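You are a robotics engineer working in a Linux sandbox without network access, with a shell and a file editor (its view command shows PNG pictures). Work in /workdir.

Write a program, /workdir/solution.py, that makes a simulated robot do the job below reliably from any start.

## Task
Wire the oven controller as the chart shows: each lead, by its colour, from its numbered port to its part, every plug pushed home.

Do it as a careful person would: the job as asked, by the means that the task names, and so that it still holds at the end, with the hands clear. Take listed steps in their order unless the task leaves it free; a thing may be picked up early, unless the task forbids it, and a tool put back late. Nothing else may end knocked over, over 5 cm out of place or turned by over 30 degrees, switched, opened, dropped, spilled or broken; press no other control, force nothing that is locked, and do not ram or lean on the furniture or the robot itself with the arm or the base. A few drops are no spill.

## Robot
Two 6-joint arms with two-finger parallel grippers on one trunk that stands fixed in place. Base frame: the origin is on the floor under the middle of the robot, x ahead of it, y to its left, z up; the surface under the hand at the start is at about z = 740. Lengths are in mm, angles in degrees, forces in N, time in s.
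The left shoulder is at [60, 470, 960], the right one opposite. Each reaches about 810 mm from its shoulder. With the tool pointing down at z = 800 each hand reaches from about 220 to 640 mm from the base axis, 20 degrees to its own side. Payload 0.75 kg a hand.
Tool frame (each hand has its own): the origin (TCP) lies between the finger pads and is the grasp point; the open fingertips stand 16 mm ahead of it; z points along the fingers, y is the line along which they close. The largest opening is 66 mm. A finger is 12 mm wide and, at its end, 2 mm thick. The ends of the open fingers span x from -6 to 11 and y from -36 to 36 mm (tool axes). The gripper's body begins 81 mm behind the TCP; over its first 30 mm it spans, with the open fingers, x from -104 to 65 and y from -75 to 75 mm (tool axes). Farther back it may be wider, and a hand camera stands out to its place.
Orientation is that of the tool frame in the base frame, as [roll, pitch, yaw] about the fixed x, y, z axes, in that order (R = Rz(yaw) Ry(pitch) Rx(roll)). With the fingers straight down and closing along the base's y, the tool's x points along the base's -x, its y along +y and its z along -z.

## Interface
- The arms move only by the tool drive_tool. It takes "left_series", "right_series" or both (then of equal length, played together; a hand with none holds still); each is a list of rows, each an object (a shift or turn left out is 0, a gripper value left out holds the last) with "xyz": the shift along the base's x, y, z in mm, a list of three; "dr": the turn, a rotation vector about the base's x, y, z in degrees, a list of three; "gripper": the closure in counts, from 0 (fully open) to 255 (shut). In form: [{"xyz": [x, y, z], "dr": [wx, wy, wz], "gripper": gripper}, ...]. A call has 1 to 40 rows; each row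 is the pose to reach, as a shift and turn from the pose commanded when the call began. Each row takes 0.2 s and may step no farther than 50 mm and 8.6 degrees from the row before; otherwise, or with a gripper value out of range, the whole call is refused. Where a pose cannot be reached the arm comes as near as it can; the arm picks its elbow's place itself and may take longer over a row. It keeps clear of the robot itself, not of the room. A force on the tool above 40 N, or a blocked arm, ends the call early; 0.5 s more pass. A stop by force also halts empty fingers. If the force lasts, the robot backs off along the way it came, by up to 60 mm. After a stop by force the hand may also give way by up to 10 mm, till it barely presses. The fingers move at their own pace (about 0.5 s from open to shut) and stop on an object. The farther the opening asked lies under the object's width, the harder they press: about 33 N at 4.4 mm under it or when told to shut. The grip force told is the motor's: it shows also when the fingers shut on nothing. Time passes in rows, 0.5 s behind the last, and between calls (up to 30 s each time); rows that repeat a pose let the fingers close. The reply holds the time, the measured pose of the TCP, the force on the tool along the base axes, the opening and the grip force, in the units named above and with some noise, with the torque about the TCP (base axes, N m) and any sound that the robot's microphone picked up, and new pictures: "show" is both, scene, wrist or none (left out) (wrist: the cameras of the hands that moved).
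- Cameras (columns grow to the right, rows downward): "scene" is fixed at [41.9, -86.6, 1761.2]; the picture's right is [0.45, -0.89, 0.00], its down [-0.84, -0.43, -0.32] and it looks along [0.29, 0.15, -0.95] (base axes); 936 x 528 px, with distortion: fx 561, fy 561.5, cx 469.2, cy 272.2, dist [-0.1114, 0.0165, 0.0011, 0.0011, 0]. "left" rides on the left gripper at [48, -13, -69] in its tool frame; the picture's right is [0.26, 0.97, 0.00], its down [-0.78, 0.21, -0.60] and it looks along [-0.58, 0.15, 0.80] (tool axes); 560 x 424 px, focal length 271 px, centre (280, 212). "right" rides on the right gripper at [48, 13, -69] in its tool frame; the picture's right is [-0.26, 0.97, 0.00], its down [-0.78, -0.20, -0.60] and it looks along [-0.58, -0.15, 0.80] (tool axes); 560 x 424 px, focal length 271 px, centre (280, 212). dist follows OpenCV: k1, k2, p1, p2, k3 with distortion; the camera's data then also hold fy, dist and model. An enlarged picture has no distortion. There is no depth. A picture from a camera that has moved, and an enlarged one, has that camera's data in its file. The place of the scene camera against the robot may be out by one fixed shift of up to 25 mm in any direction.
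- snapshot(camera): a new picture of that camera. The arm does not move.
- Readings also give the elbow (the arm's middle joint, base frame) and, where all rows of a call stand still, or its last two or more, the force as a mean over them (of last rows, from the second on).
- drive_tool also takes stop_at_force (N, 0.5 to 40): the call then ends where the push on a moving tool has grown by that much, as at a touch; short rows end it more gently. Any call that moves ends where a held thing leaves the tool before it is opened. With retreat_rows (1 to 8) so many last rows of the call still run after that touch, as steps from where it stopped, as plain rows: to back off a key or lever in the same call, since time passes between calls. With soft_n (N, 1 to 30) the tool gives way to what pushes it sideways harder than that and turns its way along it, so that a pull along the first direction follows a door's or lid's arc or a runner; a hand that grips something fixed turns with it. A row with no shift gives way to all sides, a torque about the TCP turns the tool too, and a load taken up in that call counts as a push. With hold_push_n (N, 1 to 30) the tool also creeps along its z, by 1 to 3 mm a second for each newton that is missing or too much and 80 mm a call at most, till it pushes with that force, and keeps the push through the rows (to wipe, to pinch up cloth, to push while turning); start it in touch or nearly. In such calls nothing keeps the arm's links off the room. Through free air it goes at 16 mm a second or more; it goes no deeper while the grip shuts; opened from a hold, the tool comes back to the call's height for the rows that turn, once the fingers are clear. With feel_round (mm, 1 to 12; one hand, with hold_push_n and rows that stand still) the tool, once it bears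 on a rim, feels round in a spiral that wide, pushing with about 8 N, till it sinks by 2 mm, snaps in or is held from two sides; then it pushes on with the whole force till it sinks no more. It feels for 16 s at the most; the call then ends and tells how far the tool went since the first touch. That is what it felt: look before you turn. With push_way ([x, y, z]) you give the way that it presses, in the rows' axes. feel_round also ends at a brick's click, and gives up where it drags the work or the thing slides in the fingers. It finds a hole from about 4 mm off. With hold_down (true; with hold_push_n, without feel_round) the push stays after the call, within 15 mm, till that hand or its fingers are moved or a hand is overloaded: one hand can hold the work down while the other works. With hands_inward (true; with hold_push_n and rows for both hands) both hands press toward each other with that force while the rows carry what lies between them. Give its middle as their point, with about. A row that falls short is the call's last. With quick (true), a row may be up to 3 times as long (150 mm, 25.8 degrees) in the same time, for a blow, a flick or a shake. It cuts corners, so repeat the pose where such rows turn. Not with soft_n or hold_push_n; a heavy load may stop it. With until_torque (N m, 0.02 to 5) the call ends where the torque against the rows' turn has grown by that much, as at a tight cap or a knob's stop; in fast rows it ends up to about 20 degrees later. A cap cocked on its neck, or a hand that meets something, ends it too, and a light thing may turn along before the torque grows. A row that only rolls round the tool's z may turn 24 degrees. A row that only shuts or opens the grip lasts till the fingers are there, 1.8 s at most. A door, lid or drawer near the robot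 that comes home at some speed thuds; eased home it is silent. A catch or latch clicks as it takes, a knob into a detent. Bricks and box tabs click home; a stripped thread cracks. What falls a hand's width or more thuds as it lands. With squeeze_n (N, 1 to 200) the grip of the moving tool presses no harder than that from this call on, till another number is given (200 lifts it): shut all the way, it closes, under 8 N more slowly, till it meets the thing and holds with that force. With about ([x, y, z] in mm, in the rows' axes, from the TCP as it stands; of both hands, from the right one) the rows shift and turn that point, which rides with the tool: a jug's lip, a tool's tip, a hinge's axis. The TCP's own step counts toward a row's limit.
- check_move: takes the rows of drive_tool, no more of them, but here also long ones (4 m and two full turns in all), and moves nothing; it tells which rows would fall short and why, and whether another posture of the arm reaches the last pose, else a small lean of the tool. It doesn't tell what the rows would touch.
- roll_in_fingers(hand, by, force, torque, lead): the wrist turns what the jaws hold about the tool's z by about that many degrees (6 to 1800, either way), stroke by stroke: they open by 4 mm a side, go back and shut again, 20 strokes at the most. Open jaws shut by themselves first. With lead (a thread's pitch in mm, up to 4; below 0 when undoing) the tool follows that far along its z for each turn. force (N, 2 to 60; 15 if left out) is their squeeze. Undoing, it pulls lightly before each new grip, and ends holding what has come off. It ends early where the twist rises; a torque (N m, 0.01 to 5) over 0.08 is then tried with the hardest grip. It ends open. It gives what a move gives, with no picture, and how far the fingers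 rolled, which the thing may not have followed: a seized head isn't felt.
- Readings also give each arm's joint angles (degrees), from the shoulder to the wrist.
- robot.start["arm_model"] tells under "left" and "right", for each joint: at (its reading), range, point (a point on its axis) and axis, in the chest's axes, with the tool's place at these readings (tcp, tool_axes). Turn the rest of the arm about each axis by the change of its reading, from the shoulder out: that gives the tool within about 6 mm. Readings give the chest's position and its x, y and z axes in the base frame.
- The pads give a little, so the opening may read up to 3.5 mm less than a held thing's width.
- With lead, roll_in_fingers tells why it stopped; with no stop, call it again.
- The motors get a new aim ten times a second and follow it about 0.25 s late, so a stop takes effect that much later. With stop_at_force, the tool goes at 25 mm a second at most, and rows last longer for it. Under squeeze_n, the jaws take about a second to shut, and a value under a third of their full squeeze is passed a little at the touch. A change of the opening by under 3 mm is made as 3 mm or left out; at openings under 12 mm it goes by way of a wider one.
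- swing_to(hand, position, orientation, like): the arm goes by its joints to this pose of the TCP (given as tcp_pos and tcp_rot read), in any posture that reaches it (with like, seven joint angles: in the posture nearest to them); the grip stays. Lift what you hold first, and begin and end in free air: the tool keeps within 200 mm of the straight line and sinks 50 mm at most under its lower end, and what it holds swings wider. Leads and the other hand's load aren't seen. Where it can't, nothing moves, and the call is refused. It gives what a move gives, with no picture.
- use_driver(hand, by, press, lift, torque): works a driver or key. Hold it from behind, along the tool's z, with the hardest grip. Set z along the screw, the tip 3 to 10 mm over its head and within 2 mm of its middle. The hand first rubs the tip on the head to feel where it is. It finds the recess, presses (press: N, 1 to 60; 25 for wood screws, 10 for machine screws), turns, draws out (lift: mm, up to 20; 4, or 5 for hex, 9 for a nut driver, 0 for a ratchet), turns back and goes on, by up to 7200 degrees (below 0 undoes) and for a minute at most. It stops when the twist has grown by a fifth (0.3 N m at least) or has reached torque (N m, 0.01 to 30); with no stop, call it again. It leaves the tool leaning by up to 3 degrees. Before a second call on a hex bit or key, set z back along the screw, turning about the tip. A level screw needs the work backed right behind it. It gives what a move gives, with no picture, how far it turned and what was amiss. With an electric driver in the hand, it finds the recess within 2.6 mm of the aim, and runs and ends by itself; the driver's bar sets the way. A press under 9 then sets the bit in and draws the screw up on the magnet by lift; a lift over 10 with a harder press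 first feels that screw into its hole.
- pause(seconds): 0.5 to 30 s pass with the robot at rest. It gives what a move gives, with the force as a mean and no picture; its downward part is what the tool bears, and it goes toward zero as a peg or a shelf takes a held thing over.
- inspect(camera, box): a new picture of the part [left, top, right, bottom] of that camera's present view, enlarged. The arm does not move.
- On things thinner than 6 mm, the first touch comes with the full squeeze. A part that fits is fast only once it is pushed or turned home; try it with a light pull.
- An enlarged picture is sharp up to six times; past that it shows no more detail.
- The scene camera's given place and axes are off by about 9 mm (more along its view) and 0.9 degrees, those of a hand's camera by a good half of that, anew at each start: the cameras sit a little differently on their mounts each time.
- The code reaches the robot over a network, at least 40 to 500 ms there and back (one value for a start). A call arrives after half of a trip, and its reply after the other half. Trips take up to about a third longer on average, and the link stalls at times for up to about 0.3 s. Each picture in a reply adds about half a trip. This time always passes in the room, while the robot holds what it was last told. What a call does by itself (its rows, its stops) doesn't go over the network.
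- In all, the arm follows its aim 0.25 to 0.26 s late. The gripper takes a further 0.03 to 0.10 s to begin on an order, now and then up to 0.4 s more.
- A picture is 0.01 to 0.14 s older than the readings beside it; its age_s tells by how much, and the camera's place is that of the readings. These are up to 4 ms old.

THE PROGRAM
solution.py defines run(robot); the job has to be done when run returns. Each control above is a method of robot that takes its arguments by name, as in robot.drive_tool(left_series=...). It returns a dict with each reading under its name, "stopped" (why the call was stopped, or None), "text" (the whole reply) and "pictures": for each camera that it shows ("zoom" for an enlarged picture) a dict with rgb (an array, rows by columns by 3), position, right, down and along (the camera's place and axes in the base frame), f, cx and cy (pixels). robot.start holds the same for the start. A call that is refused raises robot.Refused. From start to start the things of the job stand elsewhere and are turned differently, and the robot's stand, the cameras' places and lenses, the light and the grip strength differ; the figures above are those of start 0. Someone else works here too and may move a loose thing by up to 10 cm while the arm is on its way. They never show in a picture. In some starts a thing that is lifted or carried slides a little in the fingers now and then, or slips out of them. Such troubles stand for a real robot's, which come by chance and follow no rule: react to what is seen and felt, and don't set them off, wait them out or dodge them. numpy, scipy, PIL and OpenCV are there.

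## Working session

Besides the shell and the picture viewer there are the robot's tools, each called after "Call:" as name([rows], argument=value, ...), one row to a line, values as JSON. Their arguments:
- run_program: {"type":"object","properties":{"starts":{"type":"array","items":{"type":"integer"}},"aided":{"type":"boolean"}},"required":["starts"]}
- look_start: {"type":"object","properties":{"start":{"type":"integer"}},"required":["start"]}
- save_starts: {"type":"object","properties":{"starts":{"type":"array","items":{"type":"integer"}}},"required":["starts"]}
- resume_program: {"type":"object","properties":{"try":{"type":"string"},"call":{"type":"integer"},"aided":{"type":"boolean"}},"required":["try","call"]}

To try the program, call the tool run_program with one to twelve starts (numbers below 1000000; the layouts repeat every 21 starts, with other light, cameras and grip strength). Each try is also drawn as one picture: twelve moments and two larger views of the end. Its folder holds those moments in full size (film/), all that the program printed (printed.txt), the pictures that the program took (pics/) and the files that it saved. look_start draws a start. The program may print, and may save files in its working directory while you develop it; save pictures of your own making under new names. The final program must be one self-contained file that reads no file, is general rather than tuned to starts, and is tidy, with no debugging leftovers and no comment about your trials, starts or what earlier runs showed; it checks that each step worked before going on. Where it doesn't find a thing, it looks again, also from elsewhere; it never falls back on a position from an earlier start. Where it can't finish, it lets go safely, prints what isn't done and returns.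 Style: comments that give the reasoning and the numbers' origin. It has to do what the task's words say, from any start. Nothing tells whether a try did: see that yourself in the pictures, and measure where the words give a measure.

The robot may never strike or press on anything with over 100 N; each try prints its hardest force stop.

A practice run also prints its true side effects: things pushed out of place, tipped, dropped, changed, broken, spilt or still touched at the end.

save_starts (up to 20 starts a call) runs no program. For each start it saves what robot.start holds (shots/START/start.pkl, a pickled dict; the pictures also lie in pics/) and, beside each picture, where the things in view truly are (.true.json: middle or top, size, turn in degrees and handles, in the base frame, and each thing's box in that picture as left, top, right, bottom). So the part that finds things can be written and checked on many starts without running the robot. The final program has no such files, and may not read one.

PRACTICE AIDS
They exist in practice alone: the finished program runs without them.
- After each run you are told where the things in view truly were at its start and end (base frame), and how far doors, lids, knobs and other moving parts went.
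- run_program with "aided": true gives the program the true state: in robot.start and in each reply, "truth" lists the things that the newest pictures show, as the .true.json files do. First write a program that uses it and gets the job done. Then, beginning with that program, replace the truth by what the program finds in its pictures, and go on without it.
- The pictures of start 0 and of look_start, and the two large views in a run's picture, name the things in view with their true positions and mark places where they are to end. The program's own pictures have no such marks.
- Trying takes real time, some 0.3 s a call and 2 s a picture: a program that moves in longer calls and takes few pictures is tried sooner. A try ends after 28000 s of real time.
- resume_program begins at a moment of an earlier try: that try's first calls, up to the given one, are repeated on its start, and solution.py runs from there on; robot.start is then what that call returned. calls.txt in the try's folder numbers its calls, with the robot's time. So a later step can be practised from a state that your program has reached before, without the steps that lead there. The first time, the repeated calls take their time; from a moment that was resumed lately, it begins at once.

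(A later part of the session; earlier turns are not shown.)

```bash
cd /workdir && cat src/h_job.py
```

```text
# ---------------------------------------------------------------- the job


class Job:
    MOST_MOVES = 70  # making way, walking and plugging in take about 25

    def __init__(self, robot):
        self.robot = robot
        self.arms = [Arm(robot, side) for side in ("left", "right")]
        self.busy = set(self.arms)  # the arms that are not parked
        self.table = Table()
        self.chart = {}  # colour: its port and its part
        self.wired = {}  # socket: the colour of the plug in it
        self.snapped = set()  # the sockets whose plug was heard going home
        self.planner = None
        self.random = np.random.default_rng(0)

    # ------------------------------------------------------------ looking

    def find_bearings(self):
        """Finds the board in the scene picture and then in each hand's, which also
        shows how the arm's readings are off."""
        scene = self.robot.start["pictures"]["scene"]
        for attempt in range(4):
            calibration = Calibration(*find_board(View(scene), attempt))
            for arm in self.arms:
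                arm.calibration = calibration
            if all(self.wake(arm) for arm in self.arms):
                return
            for arm, side in zip(self.arms, (1, -1)):
                arm.go(inv(calibration.board()) @ hand_pose((260 + 20 * attempt, side * (380 - 50 * attempt), 1040)))
            scene = self.robot.snapshot(camera="scene")["pictures"]["scene"]
        raise Trouble("the board was not found")

    def wake(self, arm):
        picture = self.robot.snapshot(camera=arm.side)["pictures"][arm.side]
        view = View(picture)
        mount = find_mount(view, arm.nominal, arm.opening)
        if mount is None:
            return False
        arm.mount = mount
        mask_fingers(view, mount, arm.opening)
        return arm.locate(view, self.wired)

    def use(self, arm):
        """Parks the other arm in front of its own shoulder."""
        for other in self.busy - {arm}:
            place = (300, 430 if other.side == "left" else -430, 960)
            other.travel(inv(other.calibration.board()) @ hand_pose(place))
        self.busy = {arm} - {None}

    def look(self, arm):
        view = arm.picture()
        arm.locate(view, self.wired)
        top = TopView(view, arm.camera())
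        self.table.note(top)
        log('plugs', *[f'{p.colour[0]}{flat(p.pose).round()}' for p in self.table.plugs])
        return top

    def look_at(self, arm, place, height=Arm.TRAVEL_Z):
        self.use(arm)
        arm.travel(arm.outlook(place * [1, 1, 0], height), WIDEST)
        return self.look(arm)

    def nearest_arm(self, y):
        left, right = self.arms
        return left if carry(left.calibration.board(), y * Y)[1] > 0 else right

    def seek(self, colour):
        """Looks over the table, outward from where the lead was last, until its loose plugs are found."""
        near = self.table.last_y.get(colour, 0)
        for x, height in ((-140, 200), (-70, 130), (-220, 130)):
            for y in sorted(np.arange(near % height - 5 * height, 580, height), key=lambda y: abs(y - near)):
                if y > -650 and not self.planner.all_found(colour):
                    self.look_at(self.nearest_arm(y), np.array([x, y, 0]), height)
        if not self.planner.all_found(colour):
            raise Trouble(f"a {colour} plug is nowhere to be seen")

    def survey(self):
        board = self.arms[0].calibration.board()
        for arm, side in zip(self.arms, (1, -1)):
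            for y in (150, 340):
                arm.travel(hand_pose((-215, carry(inv(board), side * y * Y)[1], 230)))
                self.look(arm)
        self.busy = set()  # each now stands well on its own side

    def look_up_chart(self):
        """Reads the chart over the top of the board, with the fingers raised out of the way."""
        middle = np.array([250, 20, 150])
        for (x, y), (arm, side) in product(((310, 200), (380, 120), (400, 270)), zip(self.arms, (1, -1))):
            self.use(arm)
            place = carry(inv(arm.calibration.board()), (x, side * y, 1160))
            arm.travel(hand_pose(place, np.degrees(np.arctan2(*(middle - place)[1::-1])), 52))
            view = arm.picture()
            arm.locate(view, self.wired)
            half = np.array([150, 110])  # pixels; the card with 100 mm to spare on each side
            centre = np.clip(view.pixels(arm.camera(), middle), half, view.size - half)
            view = arm.enlarged([*centre - half, *centre + half])
            mask_fingers(view, arm.mount, arm.opening)
            chart = read_chart(view, arm.camera())
            if chart:
                return chart
        raise Trouble("the chart could not be read")

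    # ------------------------------------------------------------ handling

    def pick(self, move, top):
        """Lifts the plug. Gives the tool's pose in its frame, and whether other cords were near."""
        arm, colour = move.arm, move.plug.colour
        rolled = pose(roll=self.planner.lift(arm, move.plug.pose, Planner.hold(move.grip))[1])
        arm.go(shifted(move.plug.pose, 47 * Z) @ rolled @ Planner.hold(move.grip), opening=OPEN_TO_PICK)
        view = arm.picture()
        arm.locate(view, self.wired)
        place, fit = fit_plug(view, arm.camera(), colour, move.plug.pose, (4, 4, 1.5, 5, 3), (10, 7, 5, 3, 2, 2))
        log('hover', fit.x, fit.found, fit.share)
        if fit.found < 35 or fit.share < 0.45:
            raise Trouble(f"the {colour} plug is not under the hand")
        place = lying(place)
        cords = Cords(Plug(colour, place), [top, TopView(view, arm.camera())])
        along, aside = cords.way_in(self.random)
        log('cords', cords.near(), along, aside, cords.any_height.sum(), cords.low.sum())
        dump('cords.pkl', (NOW['call'], cords.any_height, cords.low, along, aside))
        hold = Planner.hold(move.grip, along)

        def over(height, aside=0, back=0):
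            return place @ pose((-back, aside, height)) @ rolled @ hold

        # The fingers come down shut and open just over the barrel. So they comb any
        # cord that hangs there aside, instead of closing round it together with the plug.
        arm.open_to(0)
        arm.go(over(40, aside), over(15, aside), pace=15)
        # Beside a close neighbour they open less, so that a tip goes down between the two.
        opening = np.clip(self.table.beside(move.plug, place @ pose(along * X)), 16, OPEN_TO_PICK)
        arm.open_to(opening)
        if apart(over(14), arm.tool()) > (opening - 2 * BARREL_RADIUS) / 5:
            arm.go(over(13))
        arm.go(over(0.5))
        self.table.forget(move.plug)
        self.table.stir(colour)
        arm.open_to(0)
        log('at grasp', gap(arm.tool() @ inv(hold), place @ rolled), opening, arm.opening)
        if not arm.holds():
            raise Trouble(f"the fingers closed to {arm.opening} mm, not on the {colour} barrel")
        if cords.near():  # the pin is drawn out from under them, as far as the hand can go
            back = next((back for back in (55, 40, 25) if arm.strain(over(14, back=back)) < 3), 0)
            arm.go(over(8), over(14, back=back), pace=15)
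        return hold, cords.near()

    def lay(self, arm, colour, hold, spot, wary=False):
        roll = Planner.LAY_ROLLS[self.planner.lay_costs(arm, spot, hold).argmin()]
        # A rolled hand has to stay so high that its lower finger can open over the table.
        down = shifted(spot, (1 + 13 * np.sin(np.radians(abs(roll)))) * Z) @ pose(roll=roll) @ hold
        arm.travel(shifted(down, 22 * Z), wary=wary)
        arm.go(down, pace=12)
        self.let_go(arm)
        self.table.last_y[colour] = spot[1, 3]
        self.planner.used.append((colour, spot))
        self.look_at(arm, spot[:3, 3])

    def plug_in(self, arm, colour, hold, socket, wary):
        """Lines the plug up by the hand's camera, which sees both it and the board, and pushes it in."""
        arm.travel(in_line(socket, -22, self.planner.entry(arm, socket, hold)[1]) @ hold, wary=wary)
        # The socket's mouth takes a pin that is 2 mm off; should it miss twice, the aim is varied.
        for aside in ((0, 0), (0, 0), (0, 1.5), (0, -1.5), (1.5, 0), (-1.5, 0)):
            hold = inv(arm.find_held(colour, inv(hold)))
            cost, roll = self.planner.entry(arm, socket, hold)
            log('entry', socket, cost, roll)
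            if not np.isfinite(cost):
                raise Trouble(f"the {colour} plug has shifted too far in the fingers")
            mouth = shifted(in_line(socket, 0, roll), (0, *aside))
            arm.go(shifted(mouth, -16 * X) @ hold)
            arm.locate(arm.picture(), self.wired)
            if self.push(arm, socket, mouth, hold, 0) > 6:
                self.wired[socket] = colour
                return self.let_go(arm)
            arm.go(shifted(mouth, -22 * X) @ hold, push=0)
        raise Trouble(f"the {colour} plug does not enter {socket}")

    def push(self, arm, socket, mouth, hold, touch, step=3.0):
        """Pushes a plug on in short steps until it snaps home, and gives the depth reached.
        mouth is its pose at depth 0, touch the depth at which the push begins to be felt."""
        pads = carry(hold, ((TIP_FRONT + TIP_BACK) / 2, 0, TIP_Z - 4))[0] * X

        def depth():
            return carry(inv(mouth) @ arm.tool() @ inv(hold), pads)[0] - pads[0]

        def tool_at(deep, swing):
            roll, pitch = np.multiply(swing, max(0, deep - 13))
            return mouth @ pose(deep * X + pads, pitch=pitch, roll=roll) @ pose(-pads) @ hold

        # An elbow that stretches adds 20 N or more of friction to the force reading, which
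        # would trip the 40 N stop. So once the pin is 13 mm in, the hand swings a little about
        # the plug (degrees of roll and pitch a mm), just so that the elbow bends instead.
        swing = min(product((0, -0.25, 0.25, -0.5, 0.5), (0, 0.2, 0.42)), key=lambda swing: (
            arm.reading(tool_at(20, swing), tool_at(HOME, swing), 20) + 4 * abs(swing[0]) + 12 * swing[1]))
        log('swing', swing, arm.reading(tool_at(20, swing), tool_at(HOME, swing), 20))

        def go_to(deep, force=None):
            ways = arm.ways(tool_at(deep, swing), tool_at(deep + 10 if deep > 13 else deep - 10, swing))
            return arm.go(tool_at(deep, swing), ways=ways if deep > 13 else -ways, push=force)

        for short in (11, 6, 1.5):
            go_to(touch - short)
        force = 0.0
        for _ in range(30):
            before = depth()
            reply = go_to(before + step, force)
            log('PUSH', force, np.r_[depth(), (arm.tool() - tool_at(depth(), swing))[1:3, 3]], 0, reply.get('heard'), arm.force)
            if depth() > HOME - 6 and "snap" in (reply.get("heard") or ""):
                self.snapped.add(socket)
                break
            on_the_face = depth() < min(5, before + 1) and force > 7
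            if reply["stopped"] or depth() > HOME + 4 or force > 36 or on_the_face:
                break
            force = max(0, force + 1.2 * (before + step - depth()))  # the arm gives by a mm for 1.2 N
        if not reply["stopped"]:
            arm.go(arm.tool(), push=0)
        return depth()

    def press_home(self, socket, standing, step):
        """Pushes a plug that stands out by its shoulder, with the fingers round the
        sleeve: there it cannot slide through them. Near 20 degrees' lean their front edges are upright."""
        hold = grip_on_plug(18, -BARREL_HALF - 5)
        _, roll, k = min((*self.planner.entry(arm, socket, hold), k) for k, arm in enumerate(self.arms))
        arm, mouth, touch = self.arms[k], in_line(socket, 0, roll), HOME - standing
        behind = shifted(mouth, (touch - 16) * X) @ hold
        self.use(arm)
        arm.travel(shifted(behind, 25 * Z), OPEN_TO_LET_GO)
        arm.locate(arm.picture(), self.wired)
        arm.go(behind)
        arm.open_to(2 * SLEEVE_RADII[1])
        self.push(arm, socket, mouth, hold, touch, step)
        self.let_go(arm)
        return arm

    def let_go(self, arm):
        """Opens and rises clear, first back along the fingers."""
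        arm.open_to(max(OPEN_TO_LET_GO, arm.opening))
        clear = shifted(arm.tool(), -20 * arm.tool()[:3, 2])
        arm.go(clear, shifted(clear, 25 * Z), push=0)

    def carry_out(self, move, top):
        arm, colour = move.arm, move.plug.colour
        hold = Planner.hold(move.grip)
        try:
            hold, wary = self.pick(move, top)
            if move.socket is None:
                self.lay(arm, colour, hold, move.spot, wary)
            else:
                self.plug_in(arm, colour, hold, move.socket, wary)
        except Trouble as trouble:
            self.planner.failures[colour, arm.side, move.grip] += 0.5
            self.put_down(move, hold, isinstance(trouble, HeldBack))
            raise

    def put_down(self, move, hold, caught):
        """Gets rid of the plug after a failure. If its cord is caught, only the way back is safe."""
        arm = move.arm
        for spot in [self.planner.refuge(move), move.plug.pose @ pose((-15, 0, 4))][caught:]:
            if arm.holds() and apart(arm.tool(), move.plug.pose) > 25:
                with suppress(HeldBack):
                    return self.lay(arm, move.plug.colour, hold, spot)
        self.let_go(arm)

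    # ------------------------------------------------------------ checking

    def standing_out(self, top, socket):
        """How far the plug in this socket is from home, or None if the picture does not show it there."""
        plug = find_barrel(top.view, top.camera, self.wired[socket], in_line(socket, HOME - 4), (9, 0.8, 1.5),
                           lambda points: top.view.shows(top.view.pixels(top.camera, points)) & (points[:, 0] < 0.5), 0.6)
        log('seat', socket, None if plug is None else -BARREL_HALF - plug[0, 3])
        return None if plug is None else -BARREL_HALF - plug[0, 3]

    def secure(self, socket, arm, top=None):
        """Sees to it that this plug is home. One that has come out is struck off the wired ones.
        Gives the last view, which may serve for the next socket."""
        standing = None if top is None else self.standing_out(top, socket)
        for step in (3, 6, 9, None):
            for aside in (0, 45, -45):
                if standing is None:
                    top = self.look_at(arm, np.array([-55, SOCKETS[socket] + aside, 0]), 105)
                    standing = self.standing_out(top, socket)
            if standing is None:
                self.table.last_y[self.wired.pop(socket)] = SOCKETS[socket]
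                self.snapped.discard(socket)
                return top
            # The pictures tell the gap to about 1 mm. A plug that was not heard gets one more push.
            if standing < 2.5 and (socket in self.snapped or step != 3):
                self.snapped.add(socket)
                return top
            self.snapped.discard(socket)
            if step is not None:
                arm, standing = self.press_home(socket, standing, step), None
        raise Trouble(f"the plug in {socket} does not go home")

    def check_all(self):
        """Later leads may have tugged at earlier ones, so every plug is looked at again."""
        top = None
        for socket in sorted(self.wired, key=SOCKETS.get):
            near = top is not None and abs(top.camera[1, 3] - SOCKETS[socket]) < 140
            top = self.secure(socket, self.nearest_arm(SOCKETS[socket]), top if near else None)

    # ------------------------------------------------------------ the whole

    def advance(self, colour, bay):
        """One move of this lead, planned again after fresh looks at where it ends and begins."""
        looked = top = None
        for looks in range(9):
            self.seek(colour)
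            move = self.planner.next_move(colour, bay)
            log('MOVE', move.plug.colour, flat(move.plug.pose), move.arm.side, move.grip, move.socket or flat(move.spot), move.cost, bay and tuple(map(round, bay)))
            if move.spot is not None and looks < 3 and not self.table.known(colour, move.spot):
                looked = None
                self.look_at(move.arm, move.spot[:3, 3], 200)
            elif looked and self.busy == {looked.arm} == {move.arm} and apart(looked.plug.pose, move.plug.pose) < 25:
                self.carry_out(move, top)
                return move.socket and self.secure(move.socket, move.arm)
            else:
                looked, top = move, self.look_at(move.arm, move.plug.pose[:3, 3])
        raise Trouble(f"the {colour} plugs do not lie still")

    def wire(self):
        self.find_bearings()
        self.survey()
        self.chart = self.look_up_chart()
        self.planner = Planner(self.arms, self.table, self.chart, self.wired)
        self.work()

    def work(self):
        troubles, colour = Counter(), None
        for _ in range(self.MOST_MOVES):
            try:
                open_leads = [lead for lead in self.chart if self.planner.free_sockets(lead)]
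                if not open_leads:
                    self.check_all()
                    if len(self.snapped) == len(SOCKETS):
                        return
                    continue
                # A lead that keeps giving trouble waits until the others are done.
                least = min(troubles[lead] // 4 for lead in open_leads)
                hopeful = [lead for lead in open_leads if troubles[lead] // 4 == least]
                for colour in hopeful:
                    self.seek(colour)
                if all(map(self.planner.all_found, hopeful)):
                    colour, bay = self.planner.next_lead(hopeful)
                    self.advance(colour, bay)
            except Trouble as trouble:
                print("Trying again:", trouble)
                log('TROUBLE', trouble)
                troubles[colour] += 1
                if sum(troubles.values()) > 12:
                    break


def run(robot):
    job = Job(robot)
    job.wire()
    job.use(None)
    print(len(job.snapped), 'home')
```

```bash
cd /workdir && cat src/a_geometry.py src/b_fitting.py src/c_models.py
```

```text
from collections import Counter, namedtuple
from contextlib import suppress
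from itertools import combinations, permutations, product

import cv2
import numpy as np
from scipy.spatial.transform import Rotation

# ---------------------------------------------------------------- poses
# A pose is a 4 x 4 matrix. A small change of pose is six numbers: a rotation
# vector in degrees and a shift in mm.


def unit(v):
    v = np.asarray(v, float)
    return v / (np.linalg.norm(v, axis=-1, keepdims=True) + 1e-12)


def turn(rotvec):
    return Rotation.from_rotvec(np.array(rotvec, float), degrees=True).as_matrix()


def pose(position=(0, 0, 0), heading=0.0, pitch=0.0, roll=0.0):
    """Pose whose x axis has this heading and points up by pitch."""
    T = np.eye(4)
    T[:3, :3] = Rotation.from_euler("xyz", [roll, -pitch, heading], degrees=True).as_matrix()
    T[:3, 3] = position
    return T


def frame(axes, position):
    """Pose from axes (columns) that may be a little out of square."""
    u, _, vt = np.linalg.svd(np.array(axes, float))
    T = pose(position)
    T[:3, :3] = u @ vt
    return T


def inv(T):
    return np.linalg.inv(T)


def carry(T, points):
    return np.asarray(points, float) @ T[:3, :3].T + T[:3, 3]


def nudge(T, change):
    """T turned about its own origin and shifted, in its parent's axes."""
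    moved = T.copy()
    moved[:3, :3] = turn(change[:3]) @ T[:3, :3]
    moved[:3, 3] += change[3:]
    return moved


def shifted(T, shift):
    return pose(shift) @ T


def gap(goal, T):
    """The change that nudges T onto goal."""
    rotvec = Rotation.from_matrix(goal[:3, :3] @ T[:3, :3].T).as_rotvec(degrees=True)
    return np.r_[rotvec, goal[:3, 3] - T[:3, 3]]


def apart(A, B):
    return np.linalg.norm(A[:3, 3] - B[:3, 3])


def heading_of(T):
    return np.degrees(np.arctan2(T[..., 1, 0], T[..., 0, 0]))


def flat(T):
    """x, y and heading, for one pose or many."""
    return np.stack([T[..., 0, 3], T[..., 1, 3], heading_of(T)], -1)


def pitch_of(T):
    return np.degrees(np.arcsin(np.clip(T[2, 0], -1, 1)))


def wrapped(angle):
    return (angle + 180) % 360 - 180


def spaced(a, b, count):
    """Points evenly spread between a and b, without the ends."""
    return np.linspace(np.array(a, float), np.array(b, float), count + 2)[1:-1]


# ---------------------------------------------------------------- pictures


def tone(rgb):
    """Brightness and two hue values as logarithms, so that exposure and colour
    cast only add a constant. The 12 keeps the grain of dark pixels down."""
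    r, g, b = np.moveaxis(np.log(np.asarray(rgb, np.float32) + 12), -1, 0)
    return np.stack([(r + g + b) / 3, r - g, g - b], -1)


def sample(image, uv):
    """Image values at sub-pixel places."""
    flat = np.float32(uv).reshape(-1, uv.shape[-2], 2)
    values = cv2.remap(image, flat[..., 0], flat[..., 1], cv2.INTER_LINEAR,
                       borderMode=cv2.BORDER_REPLICATE)
    return values.reshape(uv.shape[:-1] + image.shape[2:])


class View:
    """A picture with its lens. free marks the pixels that no finger hides."""

    def __init__(self, picture):
        self.f = float(picture["f"])
        self.centre = np.array([picture["cx"], picture["cy"]], float)
        rgb = picture["rgb"]
        if "dist" in picture:
            lens = np.array([[self.f, 0, self.centre[0]],
                             [0, picture.get("fy", self.f), self.centre[1]], [0, 0, 1]])
            square = lens.copy()
            square[1, 1] = self.f
            rgb = cv2.undistort(rgb, lens, np.array(picture["dist"], float), None, square)
        self.rgb = rgb.astype(np.float32)
        self.size = np.array(rgb.shape[1::-1])
        self.free = np.ones(rgb.shape[:2], np.float32)
        axes = np.column_stack([picture["right"], picture["down"], picture["along"]])
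        self.told = frame(axes, picture["position"])

    def pixels(self, camera, points):
        seen = (np.asarray(points, float) - camera[:3, 3]) @ camera[:3, :3]
        return self.project(seen)

    def project(self, seen):
        return self.centre + self.f * seen[..., :2] / np.maximum(seen[..., 2:], 1e-3)

    def pixels_for(self, camera, changes, points):
        """The points' pixels for each of many changes of the camera's pose."""
        eyes, axes = camera[:3, 3] + changes[:, 3:], turn(changes[:, :3]) @ camera[:3, :3]
        return np.clip(self.project((points - eyes[:, None]) @ axes), -9, 9999)

    def rays(self, camera, uv):
        flat = (np.asarray(uv, float) - self.centre) / self.f
        return np.concatenate([flat, np.ones_like(flat[..., :1])], -1) @ camera[:3, :3].T

    def shows(self, uv):
        inside = ((uv > 2) & (uv < self.size - 3)).all(-1)
        return inside & (sample(self.free, np.clip(uv, -9, 9999)) > 0.5)

    def tones(self):
        """Tone of each pixel against the grey that fills most of a picture: the table."""
        tones = tone(self.rgb)
        some = tones[::4, ::4][self.free[::4, ::4] > 0.5]
        grey = some[(np.hypot(some[:, 1], some[:, 2]) < 0.22) & (some[:, 0] > 4.2)]
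        return tones - np.median(grey if len(grey) > 50 else some, axis=0)


class Outline:
    """Points on a thing's visible edges, each with the edge's direction, the way
    out of the thing, and how the colour changes that way (zero: unknown)."""

    def __init__(self):
        self.pieces = []

    def add(self, points, along, outward, step=(0, 0, 0), keep=True):
        columns = [np.broadcast_to(np.array(c, float), points.shape)
                   for c in (points, along, outward, unit(step))]
        self.pieces.append(np.stack(columns)[:, np.broadcast_to(keep, len(points))])

    def arrays(self):
        return np.concatenate(self.pieces, axis=1)


def find_edges(view, uv, normals, steps, reach):
    """Offset along each normal to the best edge within reach pixels, and its strength."""
    t = np.arange(-reach - 1, reach + 1.01, 0.5)
    line = uv[:, None] + t[:, None] * normals[:, None]
    sideways = normals[:, None, ::-1] * [1, -1]
    profile = sum(sample(view.rgb, line + k * sideways) for k in (-1, 0, 1)) / 3
    slope = profile[:, 2:] - profile[:, :-2]
    strength = np.where(steps.any(1)[:, None], (slope * steps[:, None]).sum(2),
                        np.linalg.norm(slope, axis=2))
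    before, here, after, t = strength[:, :-2], strength[:, 1:-1], strength[:, 2:], t[2:-2]
    peaks = np.where((here >= before) & (here > after), here, 0)
    best = np.argmax(peaks * np.exp(-0.5 * (t / (0.8 * reach + 0.5)) ** 2), axis=1)
    at = np.arange(len(uv)), best
    bend = np.minimum(before[at] - 2 * here[at] + after[at], -1e-6)
    return t[best] + np.clip(0.25 * (before[at] - after[at]) / bend, -0.5, 0.5), peaks[at]


class Fit:
    """Lays a model's outline on the edges of pictures from one camera pose.

    outline(eye) gives the model's edges as seen from eye, camera(x) the camera's
    pose in the model's frame for unknowns x, which are 0 with covariance prior
    beforehand. The search narrows through reaches (pixels). Afterwards x and
    covariance hold the result, found the count of points that lie on an edge,
    and share their part of all that should show."""

    NOISE = 0.6  # pixels; edges scatter by 0.2, but neighbours err alike

    def __init__(self, views, outline, camera, prior, reaches, start=None):
        self.x = np.zeros(len(prior)) if start is None else np.array(start, float)
        self.covariance, self.found, self.share = prior, 0, 0.0
        belief = np.linalg.inv(prior)
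        for reach in reaches:
            eye = camera(self.x)
            others = [camera(self.x + 0.01 * e) for e in np.eye(len(prior))]
            model = outline(eye[:3, 3])
            measured = [self.measure(view, model, eye, others, reach) for view in views]
            slopes, offsets, trust = (np.concatenate(m) for m in zip(*measured))
            if len(offsets) < 6:
                return
            change = np.zeros(len(prior))
            for width in np.geomspace(reach, max(reach / 4, 1.0), 6):
                weight = trust / (1 + ((offsets - slopes @ change) / width) ** 2) ** 2
                weight /= max(self.NOISE, 0.15 * reach) ** 2
                information = slopes.T @ (weight[:, None] * slopes) + belief
                change = np.linalg.solve(information, slopes.T @ (weight * offsets) - belief @ self.x)
            self.x = self.x + change
        on_edge = (np.abs(offsets - slopes @ change) < 1.0) & (trust > 0.3)
        self.covariance = np.linalg.inv(information)
        self.found, self.share = int(on_edge.sum()), float(on_edge.mean())

    @staticmethod
    def measure(view, model, eye, others, reach):
        points, along, outward, steps = model[:, view.shows(view.pixels(eye, model[0]))]
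        if not len(points):
            return np.zeros((0, len(others))), np.zeros(0), np.zeros(0)
        uv = view.pixels(eye, points)
        normals = unit(view.pixels(eye, points + 0.1 * along) - uv)[:, ::-1] * [1, -1]
        normals *= np.sign(((view.pixels(eye, points + 0.1 * outward) - uv) * normals).sum(1))[:, None]
        offsets, strength = find_edges(view, uv, normals, steps, reach)
        slopes = np.stack([((view.pixels(o, points) - uv) * normals).sum(1) for o in others], 1)
        # Grain alone makes slopes of up to 4 grey levels a pixel.
        return slopes / 0.01, offsets, np.clip(strength / 4 - 1, 0, 1)


def search(score, spread, rounds, seed=0):
    """Best x of score(many x), by drawing ever closer round the best so far."""
    random = np.random.default_rng(seed)
    best = np.zeros((1, len(spread)))
    for scale, count in rounds:
        drawn = best[random.integers(len(best), size=count)]
        x = np.vstack([best, drawn + random.normal(size=drawn.shape) * spread * scale])
        scores = np.concatenate([score(part) for part in np.array_split(x, 1 + len(x) // 500)])
        order = np.argsort(-scores)
        best = x[order[:max(3, int(25 * scale))]]
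    return best[0], scores[order[0]]


# ---------------------------------------------------------------- the board
# All work is laid out in the board's frame: the origin is on the table under
# port 3, x runs into the board, y to the left, z up. The sizes are measured
# from enlarged pictures; where the board stands is found anew on each run.

SOCKET_Z, SOCKET_RADIUS = 40.0, 3.6
PLATE_TOP, PLATE_ENDS, ROUNDING = 8.0, (-461.0, 382.0), 4.7
LABEL_Z = (63.9, 82.2)
DISPLAY = (20.8, 94.3, 79.3, 103.1)
KNOBS = {"SONDA": 160.0, "GAS": 115.0, "FAISCA": 148.0, "ALARME": 135.0}  # tops of what stands on the boxes
# name: middle y, width, depth, top, label width, colour (the table being grey 115)
BOXES = {
    "FONTE": (310.0, 99.6, 80.5, 89.4, 58.3, (40, 42, 46)),
    "SONDA": (185.0, 69.8, 80.5, 89.4, 58.3, (45, 80, 130)),
    "controller": (0.0, 210.0, 90.3, 109.4, 0, (150, 150, 150)),
    "GAS": (-195.0, 74.9, 80.5, 89.4, 58.3, (140, 115, 25)),
    "FAISCA": (-300.0, 69.8, 80.5, 89.4, 58.3, (120, 35, 35)),
    "ALARME": (-395.0, 69.8, 80.5, 89.4, 58.3, (85, 92, 105)),
}
PARTS = [name for name in BOXES if name != "controller"]
SOCKETS = {f"port {n}": 40.0 * (3 - n) for n in range(1, 6)}
SOCKETS.update({name: BOXES[name][0] for name in PARTS})
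CORNERS = np.array([[[0, y - w / 2, PLATE_TOP], [depth, y + w / 2, top]]
                    for y, w, depth, top, _, _ in BOXES.values()])
LIGHTER, DARKER, LESS_BROWN = (1, 1, 1), (-1, -1, -1), (0, 0.4, 1)
X, Y, Z = np.eye(3)


def clear_of_boxes(points, eye):
    """Which points no box hides from eye."""
    way = (eye - points)[:, None] + 1e-9
    near = (CORNERS[:, 0] + 1.5 - points[:, None]) / way
    far = (CORNERS[:, 1] - 1.5 - points[:, None]) / way
    enters, leaves = np.minimum(near, far).max(2), np.maximum(near, far).min(2)
    return ~((leaves > enters) & (leaves > 0)).any(1)


def board_outline(eye, empty=tuple(SOCKETS)):
    """Empty sockets, labels, the display, the plate's foot and the boxes' silhouettes."""
    outline = Outline()
    angle = np.linspace(0, 2 * np.pi, 16, endpoint=False)
    ring = np.outer(np.cos(angle), Y) + np.outer(np.sin(angle), Z)
    for name in empty:
        middle = np.array([0, SOCKETS[name], SOCKET_Z])
        outline.add(middle + SOCKET_RADIUS * ring, np.cross(X, ring), ring, LIGHTER)
    labels = [(y - w / 2, y + w / 2, *LABEL_Z, DARKER) for y, _, _, _, w, _ in BOXES.values() if w]
    for y0, y1, z0, z1, step in labels + [(*DISPLAY, LIGHTER)]:
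        for z, out in ((z0, -Z), (z1, Z)):
            outline.add(spaced([0, y0, z], [0, y1, z], 12), Y, out, step)
        for y, out in ((y0, -Y), (y1, Y)):
            outline.add(spaced([0, y, z0], [0, y, z1], 6), Z, out, step)
    foot = spaced([0.5, PLATE_ENDS[0], 0.8], [0.5, PLATE_ENDS[1], 0.8], 100)
    outline.add(foot, Y, -X - Z, LESS_BROWN)
    # A rounded edge shows where the line of sight grazes it.
    for core in CORNERS + [[ROUNDING], [-ROUNDING]]:
        for axis, along in enumerate((X, Y, Z)):
            for ends in ((0, 0), (0, 1), (1, 0), (1, 1)):
                pick = np.insert(ends, axis, 0)
                start = core[pick, range(3)]
                length = core[1, axis] - core[0, axis]
                out = (2 * pick - 1) * (1 - along)
                grazing = unit(np.cross(along, start - eye))
                grazing *= np.sign(grazing @ out)
                if (grazing * out > -1e-9).all():
                    edge = spaced(start, start + length * along, int(length / 9))
                    outline.add(edge + ROUNDING * grazing, along, grazing)
    model = outline.arrays()
    return model[:, clear_of_boxes(model[0], eye)]


def board_patches(eye):
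    """Points on the board's faces with their tones, for a first rough match."""
    points, colours = [], []

    def patch(low, high, colour, pitch=9.0):
        grid = [spaced(a, b, max(1, int((b - a) / pitch))) for a, b in zip(low, high)]
        grid = np.stack(np.meshgrid(*grid), -1).reshape(-1, 3)
        points.append(grid)
        colours.append(np.tile(colour, (len(grid), 1)))

    for (low, high), (y, _, _, top, label, colour) in zip(CORNERS, BOXES.values()):
        patch(low, [0, high[1], 53 if label else 30], colour)
        patch([0, low[1], top], high, 1.25 * np.array(colour), 14)
        if label:
            patch([0, y - label / 2, LABEL_Z[0]], [0, y + label / 2, LABEL_Z[1]], (130, 130, 130), 6)
    patch([0, DISPLAY[0], DISPLAY[2]], [0, DISPLAY[1], DISPLAY[3]], (40, 35, 35), 7)
    patch([0, PLATE_ENDS[0], 5], [0, PLATE_ENDS[1], 5], (125, 98, 70))
    patch([-22, PLATE_ENDS[0], 0], [-22, PLATE_ENDS[1], 0], (115, 115, 115))
    for (left, _), (_, right) in zip(CORNERS, CORNERS[1:]):
        patch([0, right[1], PLATE_TOP], [30, left[1], PLATE_TOP], (110, 85, 60), 7)
    points, colours = np.vstack(points), np.vstack(colours)
    seen = clear_of_boxes(points, eye)
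    return points[seen], tone(colours[seen]) - tone([115, 115, 115])


def likeness(tones, expected, width=0.25):
    """1 where tones match, falling to 0; brightness counts half, as shading changes it."""
    return np.exp(-0.5 * (((tones - expected) * [0.5, 1, 1]) ** 2).sum(-1) / width ** 2)


# ---------------------------------------------------------------- a plug
# Its frame: the origin in the middle of the coloured barrel, x along the pin.
# Barrel 14 by 28 mm, pin 30 mm, black sleeve 10 mm.

BARREL_RADIUS, BARREL_HALF = 7.0, 13.9
PIN_RADIUS, PIN_TIP = 3.1, 43.5
SLEEVE_END, SLEEVE_RADII = -24.0, (3.0, 3.85)
HOME = PIN_TIP - BARREL_HALF  # the tip's depth when the barrel meets the face
# colour: its two hue values against the table's grey (medians of some 40 plugs each)
HUES = {"red": (1.0, 0.07), "green": (-0.75, 0.55), "blue": (-0.4, -0.56), "yellow": (0.18, 1.1)}
COLOURS = [*HUES, "white"]
# colour: how red, green and blue change from the barrel to something grey
FADING = {"red": (-2, 1, 1), "green": (1, -1.6, 0.4), "blue": (1, 0.3, -1.5),
          "yellow": (-0.7, -0.6, 1.3), "white": DARKER}


def lying(plug):
    """This pose laid flat on the table."""
    return pose(np.r_[plug[:2, 3], BARREL_RADIUS], heading_of(plug))


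def in_line(socket, depth=HOME, roll=0.0):
    """A plug on a socket's axis, its tip that far past the face."""
    return pose((depth - PIN_TIP, SOCKETS[socket], SOCKET_Z), roll=roll)


def colour_maps(tones, surround):
    """For each lead colour, 0 to 1 for how well each pixel has it. Shade and gloss
    weaken a hue but do not turn it. White is grey that is a fifth or more
    brighter than the table round it."""
    hue, maps = tones[..., 1:], {}
    for colour, (a, b) in HUES.items():
        along, across = (hue @ way / (a * a + b * b) for way in ((a, b), (-b, a)))
        maps[colour] = np.clip(4 * along - 1, 0, 1) * np.clip(3 - 8 * np.abs(across) / (0.4 + np.abs(along)), 0, 1)
    grey = np.clip(3 - 15 * np.linalg.norm(hue, axis=-1), 0, 1)
    maps["white"] = grey * np.clip(8 * (tones[..., 0] - surround) - 1, 0, 1)
    return {colour: np.float32(shares) for colour, shares in maps.items()}


def plug_outline(eye, colour):
    outline = Outline()
    distance = np.hypot(eye[1], eye[2])
    toward = np.array([0, eye[1], eye[2]]) / distance
    across = np.cross(X, toward)

    def sides(x0, x1, r0, r1, count, step):
        x, r = spaced(x0, x1, count)[:, None], spaced(r0, r1, count)[:, None]
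        taper = (r1 - r0) / (x1 - x0)
        cosine = np.clip((r0 + taper * (eye[0] - x0)) / distance, -0.95, 0.95)
        for side in (-1, 1):
            out = cosine * toward + side * np.sqrt(1 - cosine ** 2) * across
            outline.add(x * X + r * out, X + taper * out, out, step)

    def rim(x, radius, facing, count, step):
        # Of an end that faces the eye the far half is silhouette, else the near half.
        angle = np.linspace(-1.15, 1.15, count) + np.pi * (facing * (eye[0] - x) > 0)
        out = np.outer(np.cos(angle), toward) + np.outer(np.sin(angle), across)
        along = np.cross(X, out)
        corner = (x - 0.8 * facing) * X + (radius - 0.8) * out  # rims are rounded by 0.8 mm
        grazing = unit(np.cross(along, corner - eye))
        grazing *= np.sign((grazing * (facing * X + out)).sum(1))[:, None]
        outline.add(corner + 0.8 * grazing, along, grazing, step)

    sides(-BARREL_HALF + 1, BARREL_HALF - 1, BARREL_RADIUS, BARREL_RADIUS, 14, FADING[colour])
    for facing in (-1, 1):
        rim(facing * BARREL_HALF, BARREL_RADIUS, facing, 13, FADING[colour])
    sides(BARREL_HALF, PIN_TIP, PIN_RADIUS, PIN_RADIUS, 12, (0, 0, 0))  # bright metal may be lighter or darker
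    rim(PIN_TIP, PIN_RADIUS, 1, 9, (0, 0, 0))
    sides(SLEEVE_END, -BARREL_HALF, *SLEEVE_RADII, 6, LIGHTER)
    if eye[0] < -BARREL_HALF:
        angle = np.linspace(-1.3, 1.3, 11)
        out = np.outer(np.cos(angle), toward) + np.outer(np.sin(angle), across)
        outline.add(-(BARREL_HALF + 0.3) * X + SLEEVE_RADII[1] * out, np.cross(X, out), out, LIGHTER)
    # Drop the points whose line of sight runs through another piece of the plug.
    model = outline.arrays()
    sight = model[0][:, None] + np.linspace(0.5, 40, 40)[:, None] * unit(eye - model[0])[:, None]
    joints = [SLEEVE_END, -BARREL_HALF, BARREL_HALF, PIN_TIP + 0.1]
    piece = np.searchsorted(joints, sight[..., 0])
    radius = np.array([2.6, 3.7, BARREL_RADIUS + 0.2, PIN_RADIUS + 0.2, 0])[piece]
    other = piece != np.searchsorted(joints, model[0][:, :1])
    return model[:, ~(other & (np.hypot(sight[..., 1], sight[..., 2]) < radius)).any(1)]


# ---------------------------------------------------------------- the chart
# A card of 420 by 304 mm that leans back by 29.5 degrees behind the board. Places on
# it are y from its middle and z from its foot. Row n has port n's number, two plugs in
# the lead's colour, and the part's name in a frame of the part's colour.

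CARD_LEAN = 29.5
ROW_Z = 241 - 40.3 * np.arange(5)
DIGIT_Y, ICON_YS, FRAME_YS = 158, (118, 110, 102, -38, -46, -54), (-65, -68, -187, -190)


def on_card(ys, zs):
    return np.array([(0, y, z) for y in ys for z in zs], float)


# ---------------------------------------------------------------- the fingers
# Each is a wedge, measured from pictures at several openings (tool frame).

WIDEST = 66.0
TIP_FRONT, TIP_BACK, TIP_Z, TIP_THICK = -1.8, 8.1, 16.0, 2.06
FRONT_EDGE = np.array([-0.355, 0.098, -1])  # from the tip up the inner face
BACK_EDGE = np.array([0.204, 0.426, -1])  # from the tip up the outer face


def finger_outline(opening):
    outline = Outline()
    for side in (-1, 1):
        mirror = np.array([1, side, 1])
        front = np.array([TIP_FRONT, opening / 2, TIP_Z]) * mirror
        back = np.array([TIP_BACK, opening / 2, TIP_Z]) * mirror
        outer = back + side * TIP_THICK * Y
        outline.add(spaced(front, front + 44 * FRONT_EDGE * mirror, 20), FRONT_EDGE * mirror, -side * Y, LIGHTER)
        outline.add(spaced(outer, outer + 32 * BACK_EDGE * mirror, 20), BACK_EDGE * mirror, side * Y + Z, LIGHTER)
        outline.add(spaced(front, back, 10), X, -side * Y, LIGHTER)
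    return outline.arrays()


def clear_of_fingers(points, eye, opening):
    """Which points between the fingers they do not hide from eye."""
    sight = points[:, None] + np.linspace(0.02, 0.6, 40)[:, None] * (eye - points)[:, None]
    x, y, up = sight[..., 0], np.abs(sight[..., 1]) - opening / 2, TIP_Z - sight[..., 2]
    return ~((up > 0) & (x > TIP_FRONT + up * FRONT_EDGE[0] - 0.5) & (x < TIP_BACK + up * BACK_EDGE[0] + 0.5)
             & (y > up * FRONT_EDGE[1] - 0.3) & (y < TIP_THICK + up * BACK_EDGE[1])).any(1)


def mask_fingers(view, mount, opening, margin=0.5):
    """Takes the fingers, grown by margin mm, and their round roots out of view.free."""
    for side in (-1, 1):
        def section(up):
            front, back = TIP_FRONT + up * FRONT_EDGE[0], TIP_BACK + up * BACK_EDGE[0]
            inner = opening / 2 + up * FRONT_EDGE[1] - margin
            outer = opening / 2 + TIP_THICK + up * BACK_EDGE[1] + margin
            return [(x, side * y, TIP_Z - up) for x in (front - margin, back + margin) for y in (inner, outer)]
        root = [(x, side * (opening / 2 + y), z) for x, z in ((29, -42), (29, -60), (10, -30), (-25, -70))
                for y in (8, 60)]
        for solid in (section(-margin) + section(80), root):
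            uv = np.clip(view.pixels(mount, solid), -5000, 5000)
            cv2.fillConvexPoly(view.free, cv2.convexHull(np.int32(np.round(uv))), 0)


FINGERS_DOWN = np.diag([-1.0, 1, -1, 1])


def hand_pose(position=(0, 0, 0), heading=0.0, lean=0.0):
    """The tool with its fingers down, their tips swung forward by lean."""
    return pose(position, heading, lean) @ FINGERS_DOWN


def grip_on_plug(lean, along=0.0, heading=0.0):
    """The tool's pose in a lying plug's frame: the middle of the fingertips' 10 mm
    on the barrel, and their lower corner 1 mm over the table."""
    past_axis = (BARREL_RADIUS - 1 - 5 * np.sin(np.radians(lean))) / np.cos(np.radians(lean))
    return hand_pose((along, 0, 0), heading, lean) @ pose((-(TIP_FRONT + TIP_BACK) / 2, 0, past_axis - TIP_Z))


def hand_points(opening):
    """Points on the parts of the hand that could touch the board, as the other hand's camera shows them."""
    def sheet(xs, ys, z):
        return [(x, y, z) for x in np.linspace(*xs, 4) for y in np.arange(ys[0], ys[1] + 1, 12.5)]
    fingers = [(x, side * (opening / 2 + y), TIP_Z - up) for up in range(0, 70, 8) for side in (-1, 1)
               for x in (TIP_FRONT + up * FRONT_EDGE[0], TIP_BACK + up * BACK_EDGE[0])
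               for y in (0, TIP_THICK + min(up, 40) * BACK_EDGE[1])]
    rail, housing = sheet((-30, 30), (-75, 75), -81), sheet((-104, -55), (-25, 25), -100)
    return np.array(fingers + rail + housing + sheet((40, 65), (-25, 25), -62))


def clearance(tool, points, wired):
    """How far these points of the hand stay from the board and the plugs in it."""
    solids = [*CORNERS, [[0, PLATE_ENDS[0], 0], [100, PLATE_ENDS[1], PLATE_TOP]]]
    solids += [[[22, SOCKETS[name] - 18, 0], [58, SOCKETS[name] + 18, top]] for name, top in KNOBS.items()]
    solids += [[[SLEEVE_END - BARREL_HALF, SOCKETS[name] - BARREL_RADIUS, SOCKET_Z - BARREL_RADIUS],
                [0, SOCKETS[name] + BARREL_RADIUS, SOCKET_Z + BARREL_RADIUS]] for name in wired]
    solids, points = np.array(solids), carry(tool, points)[:, None]
    return np.maximum(solids[:, 0] - points, points - solids[:, 1]).max(2).min()
```

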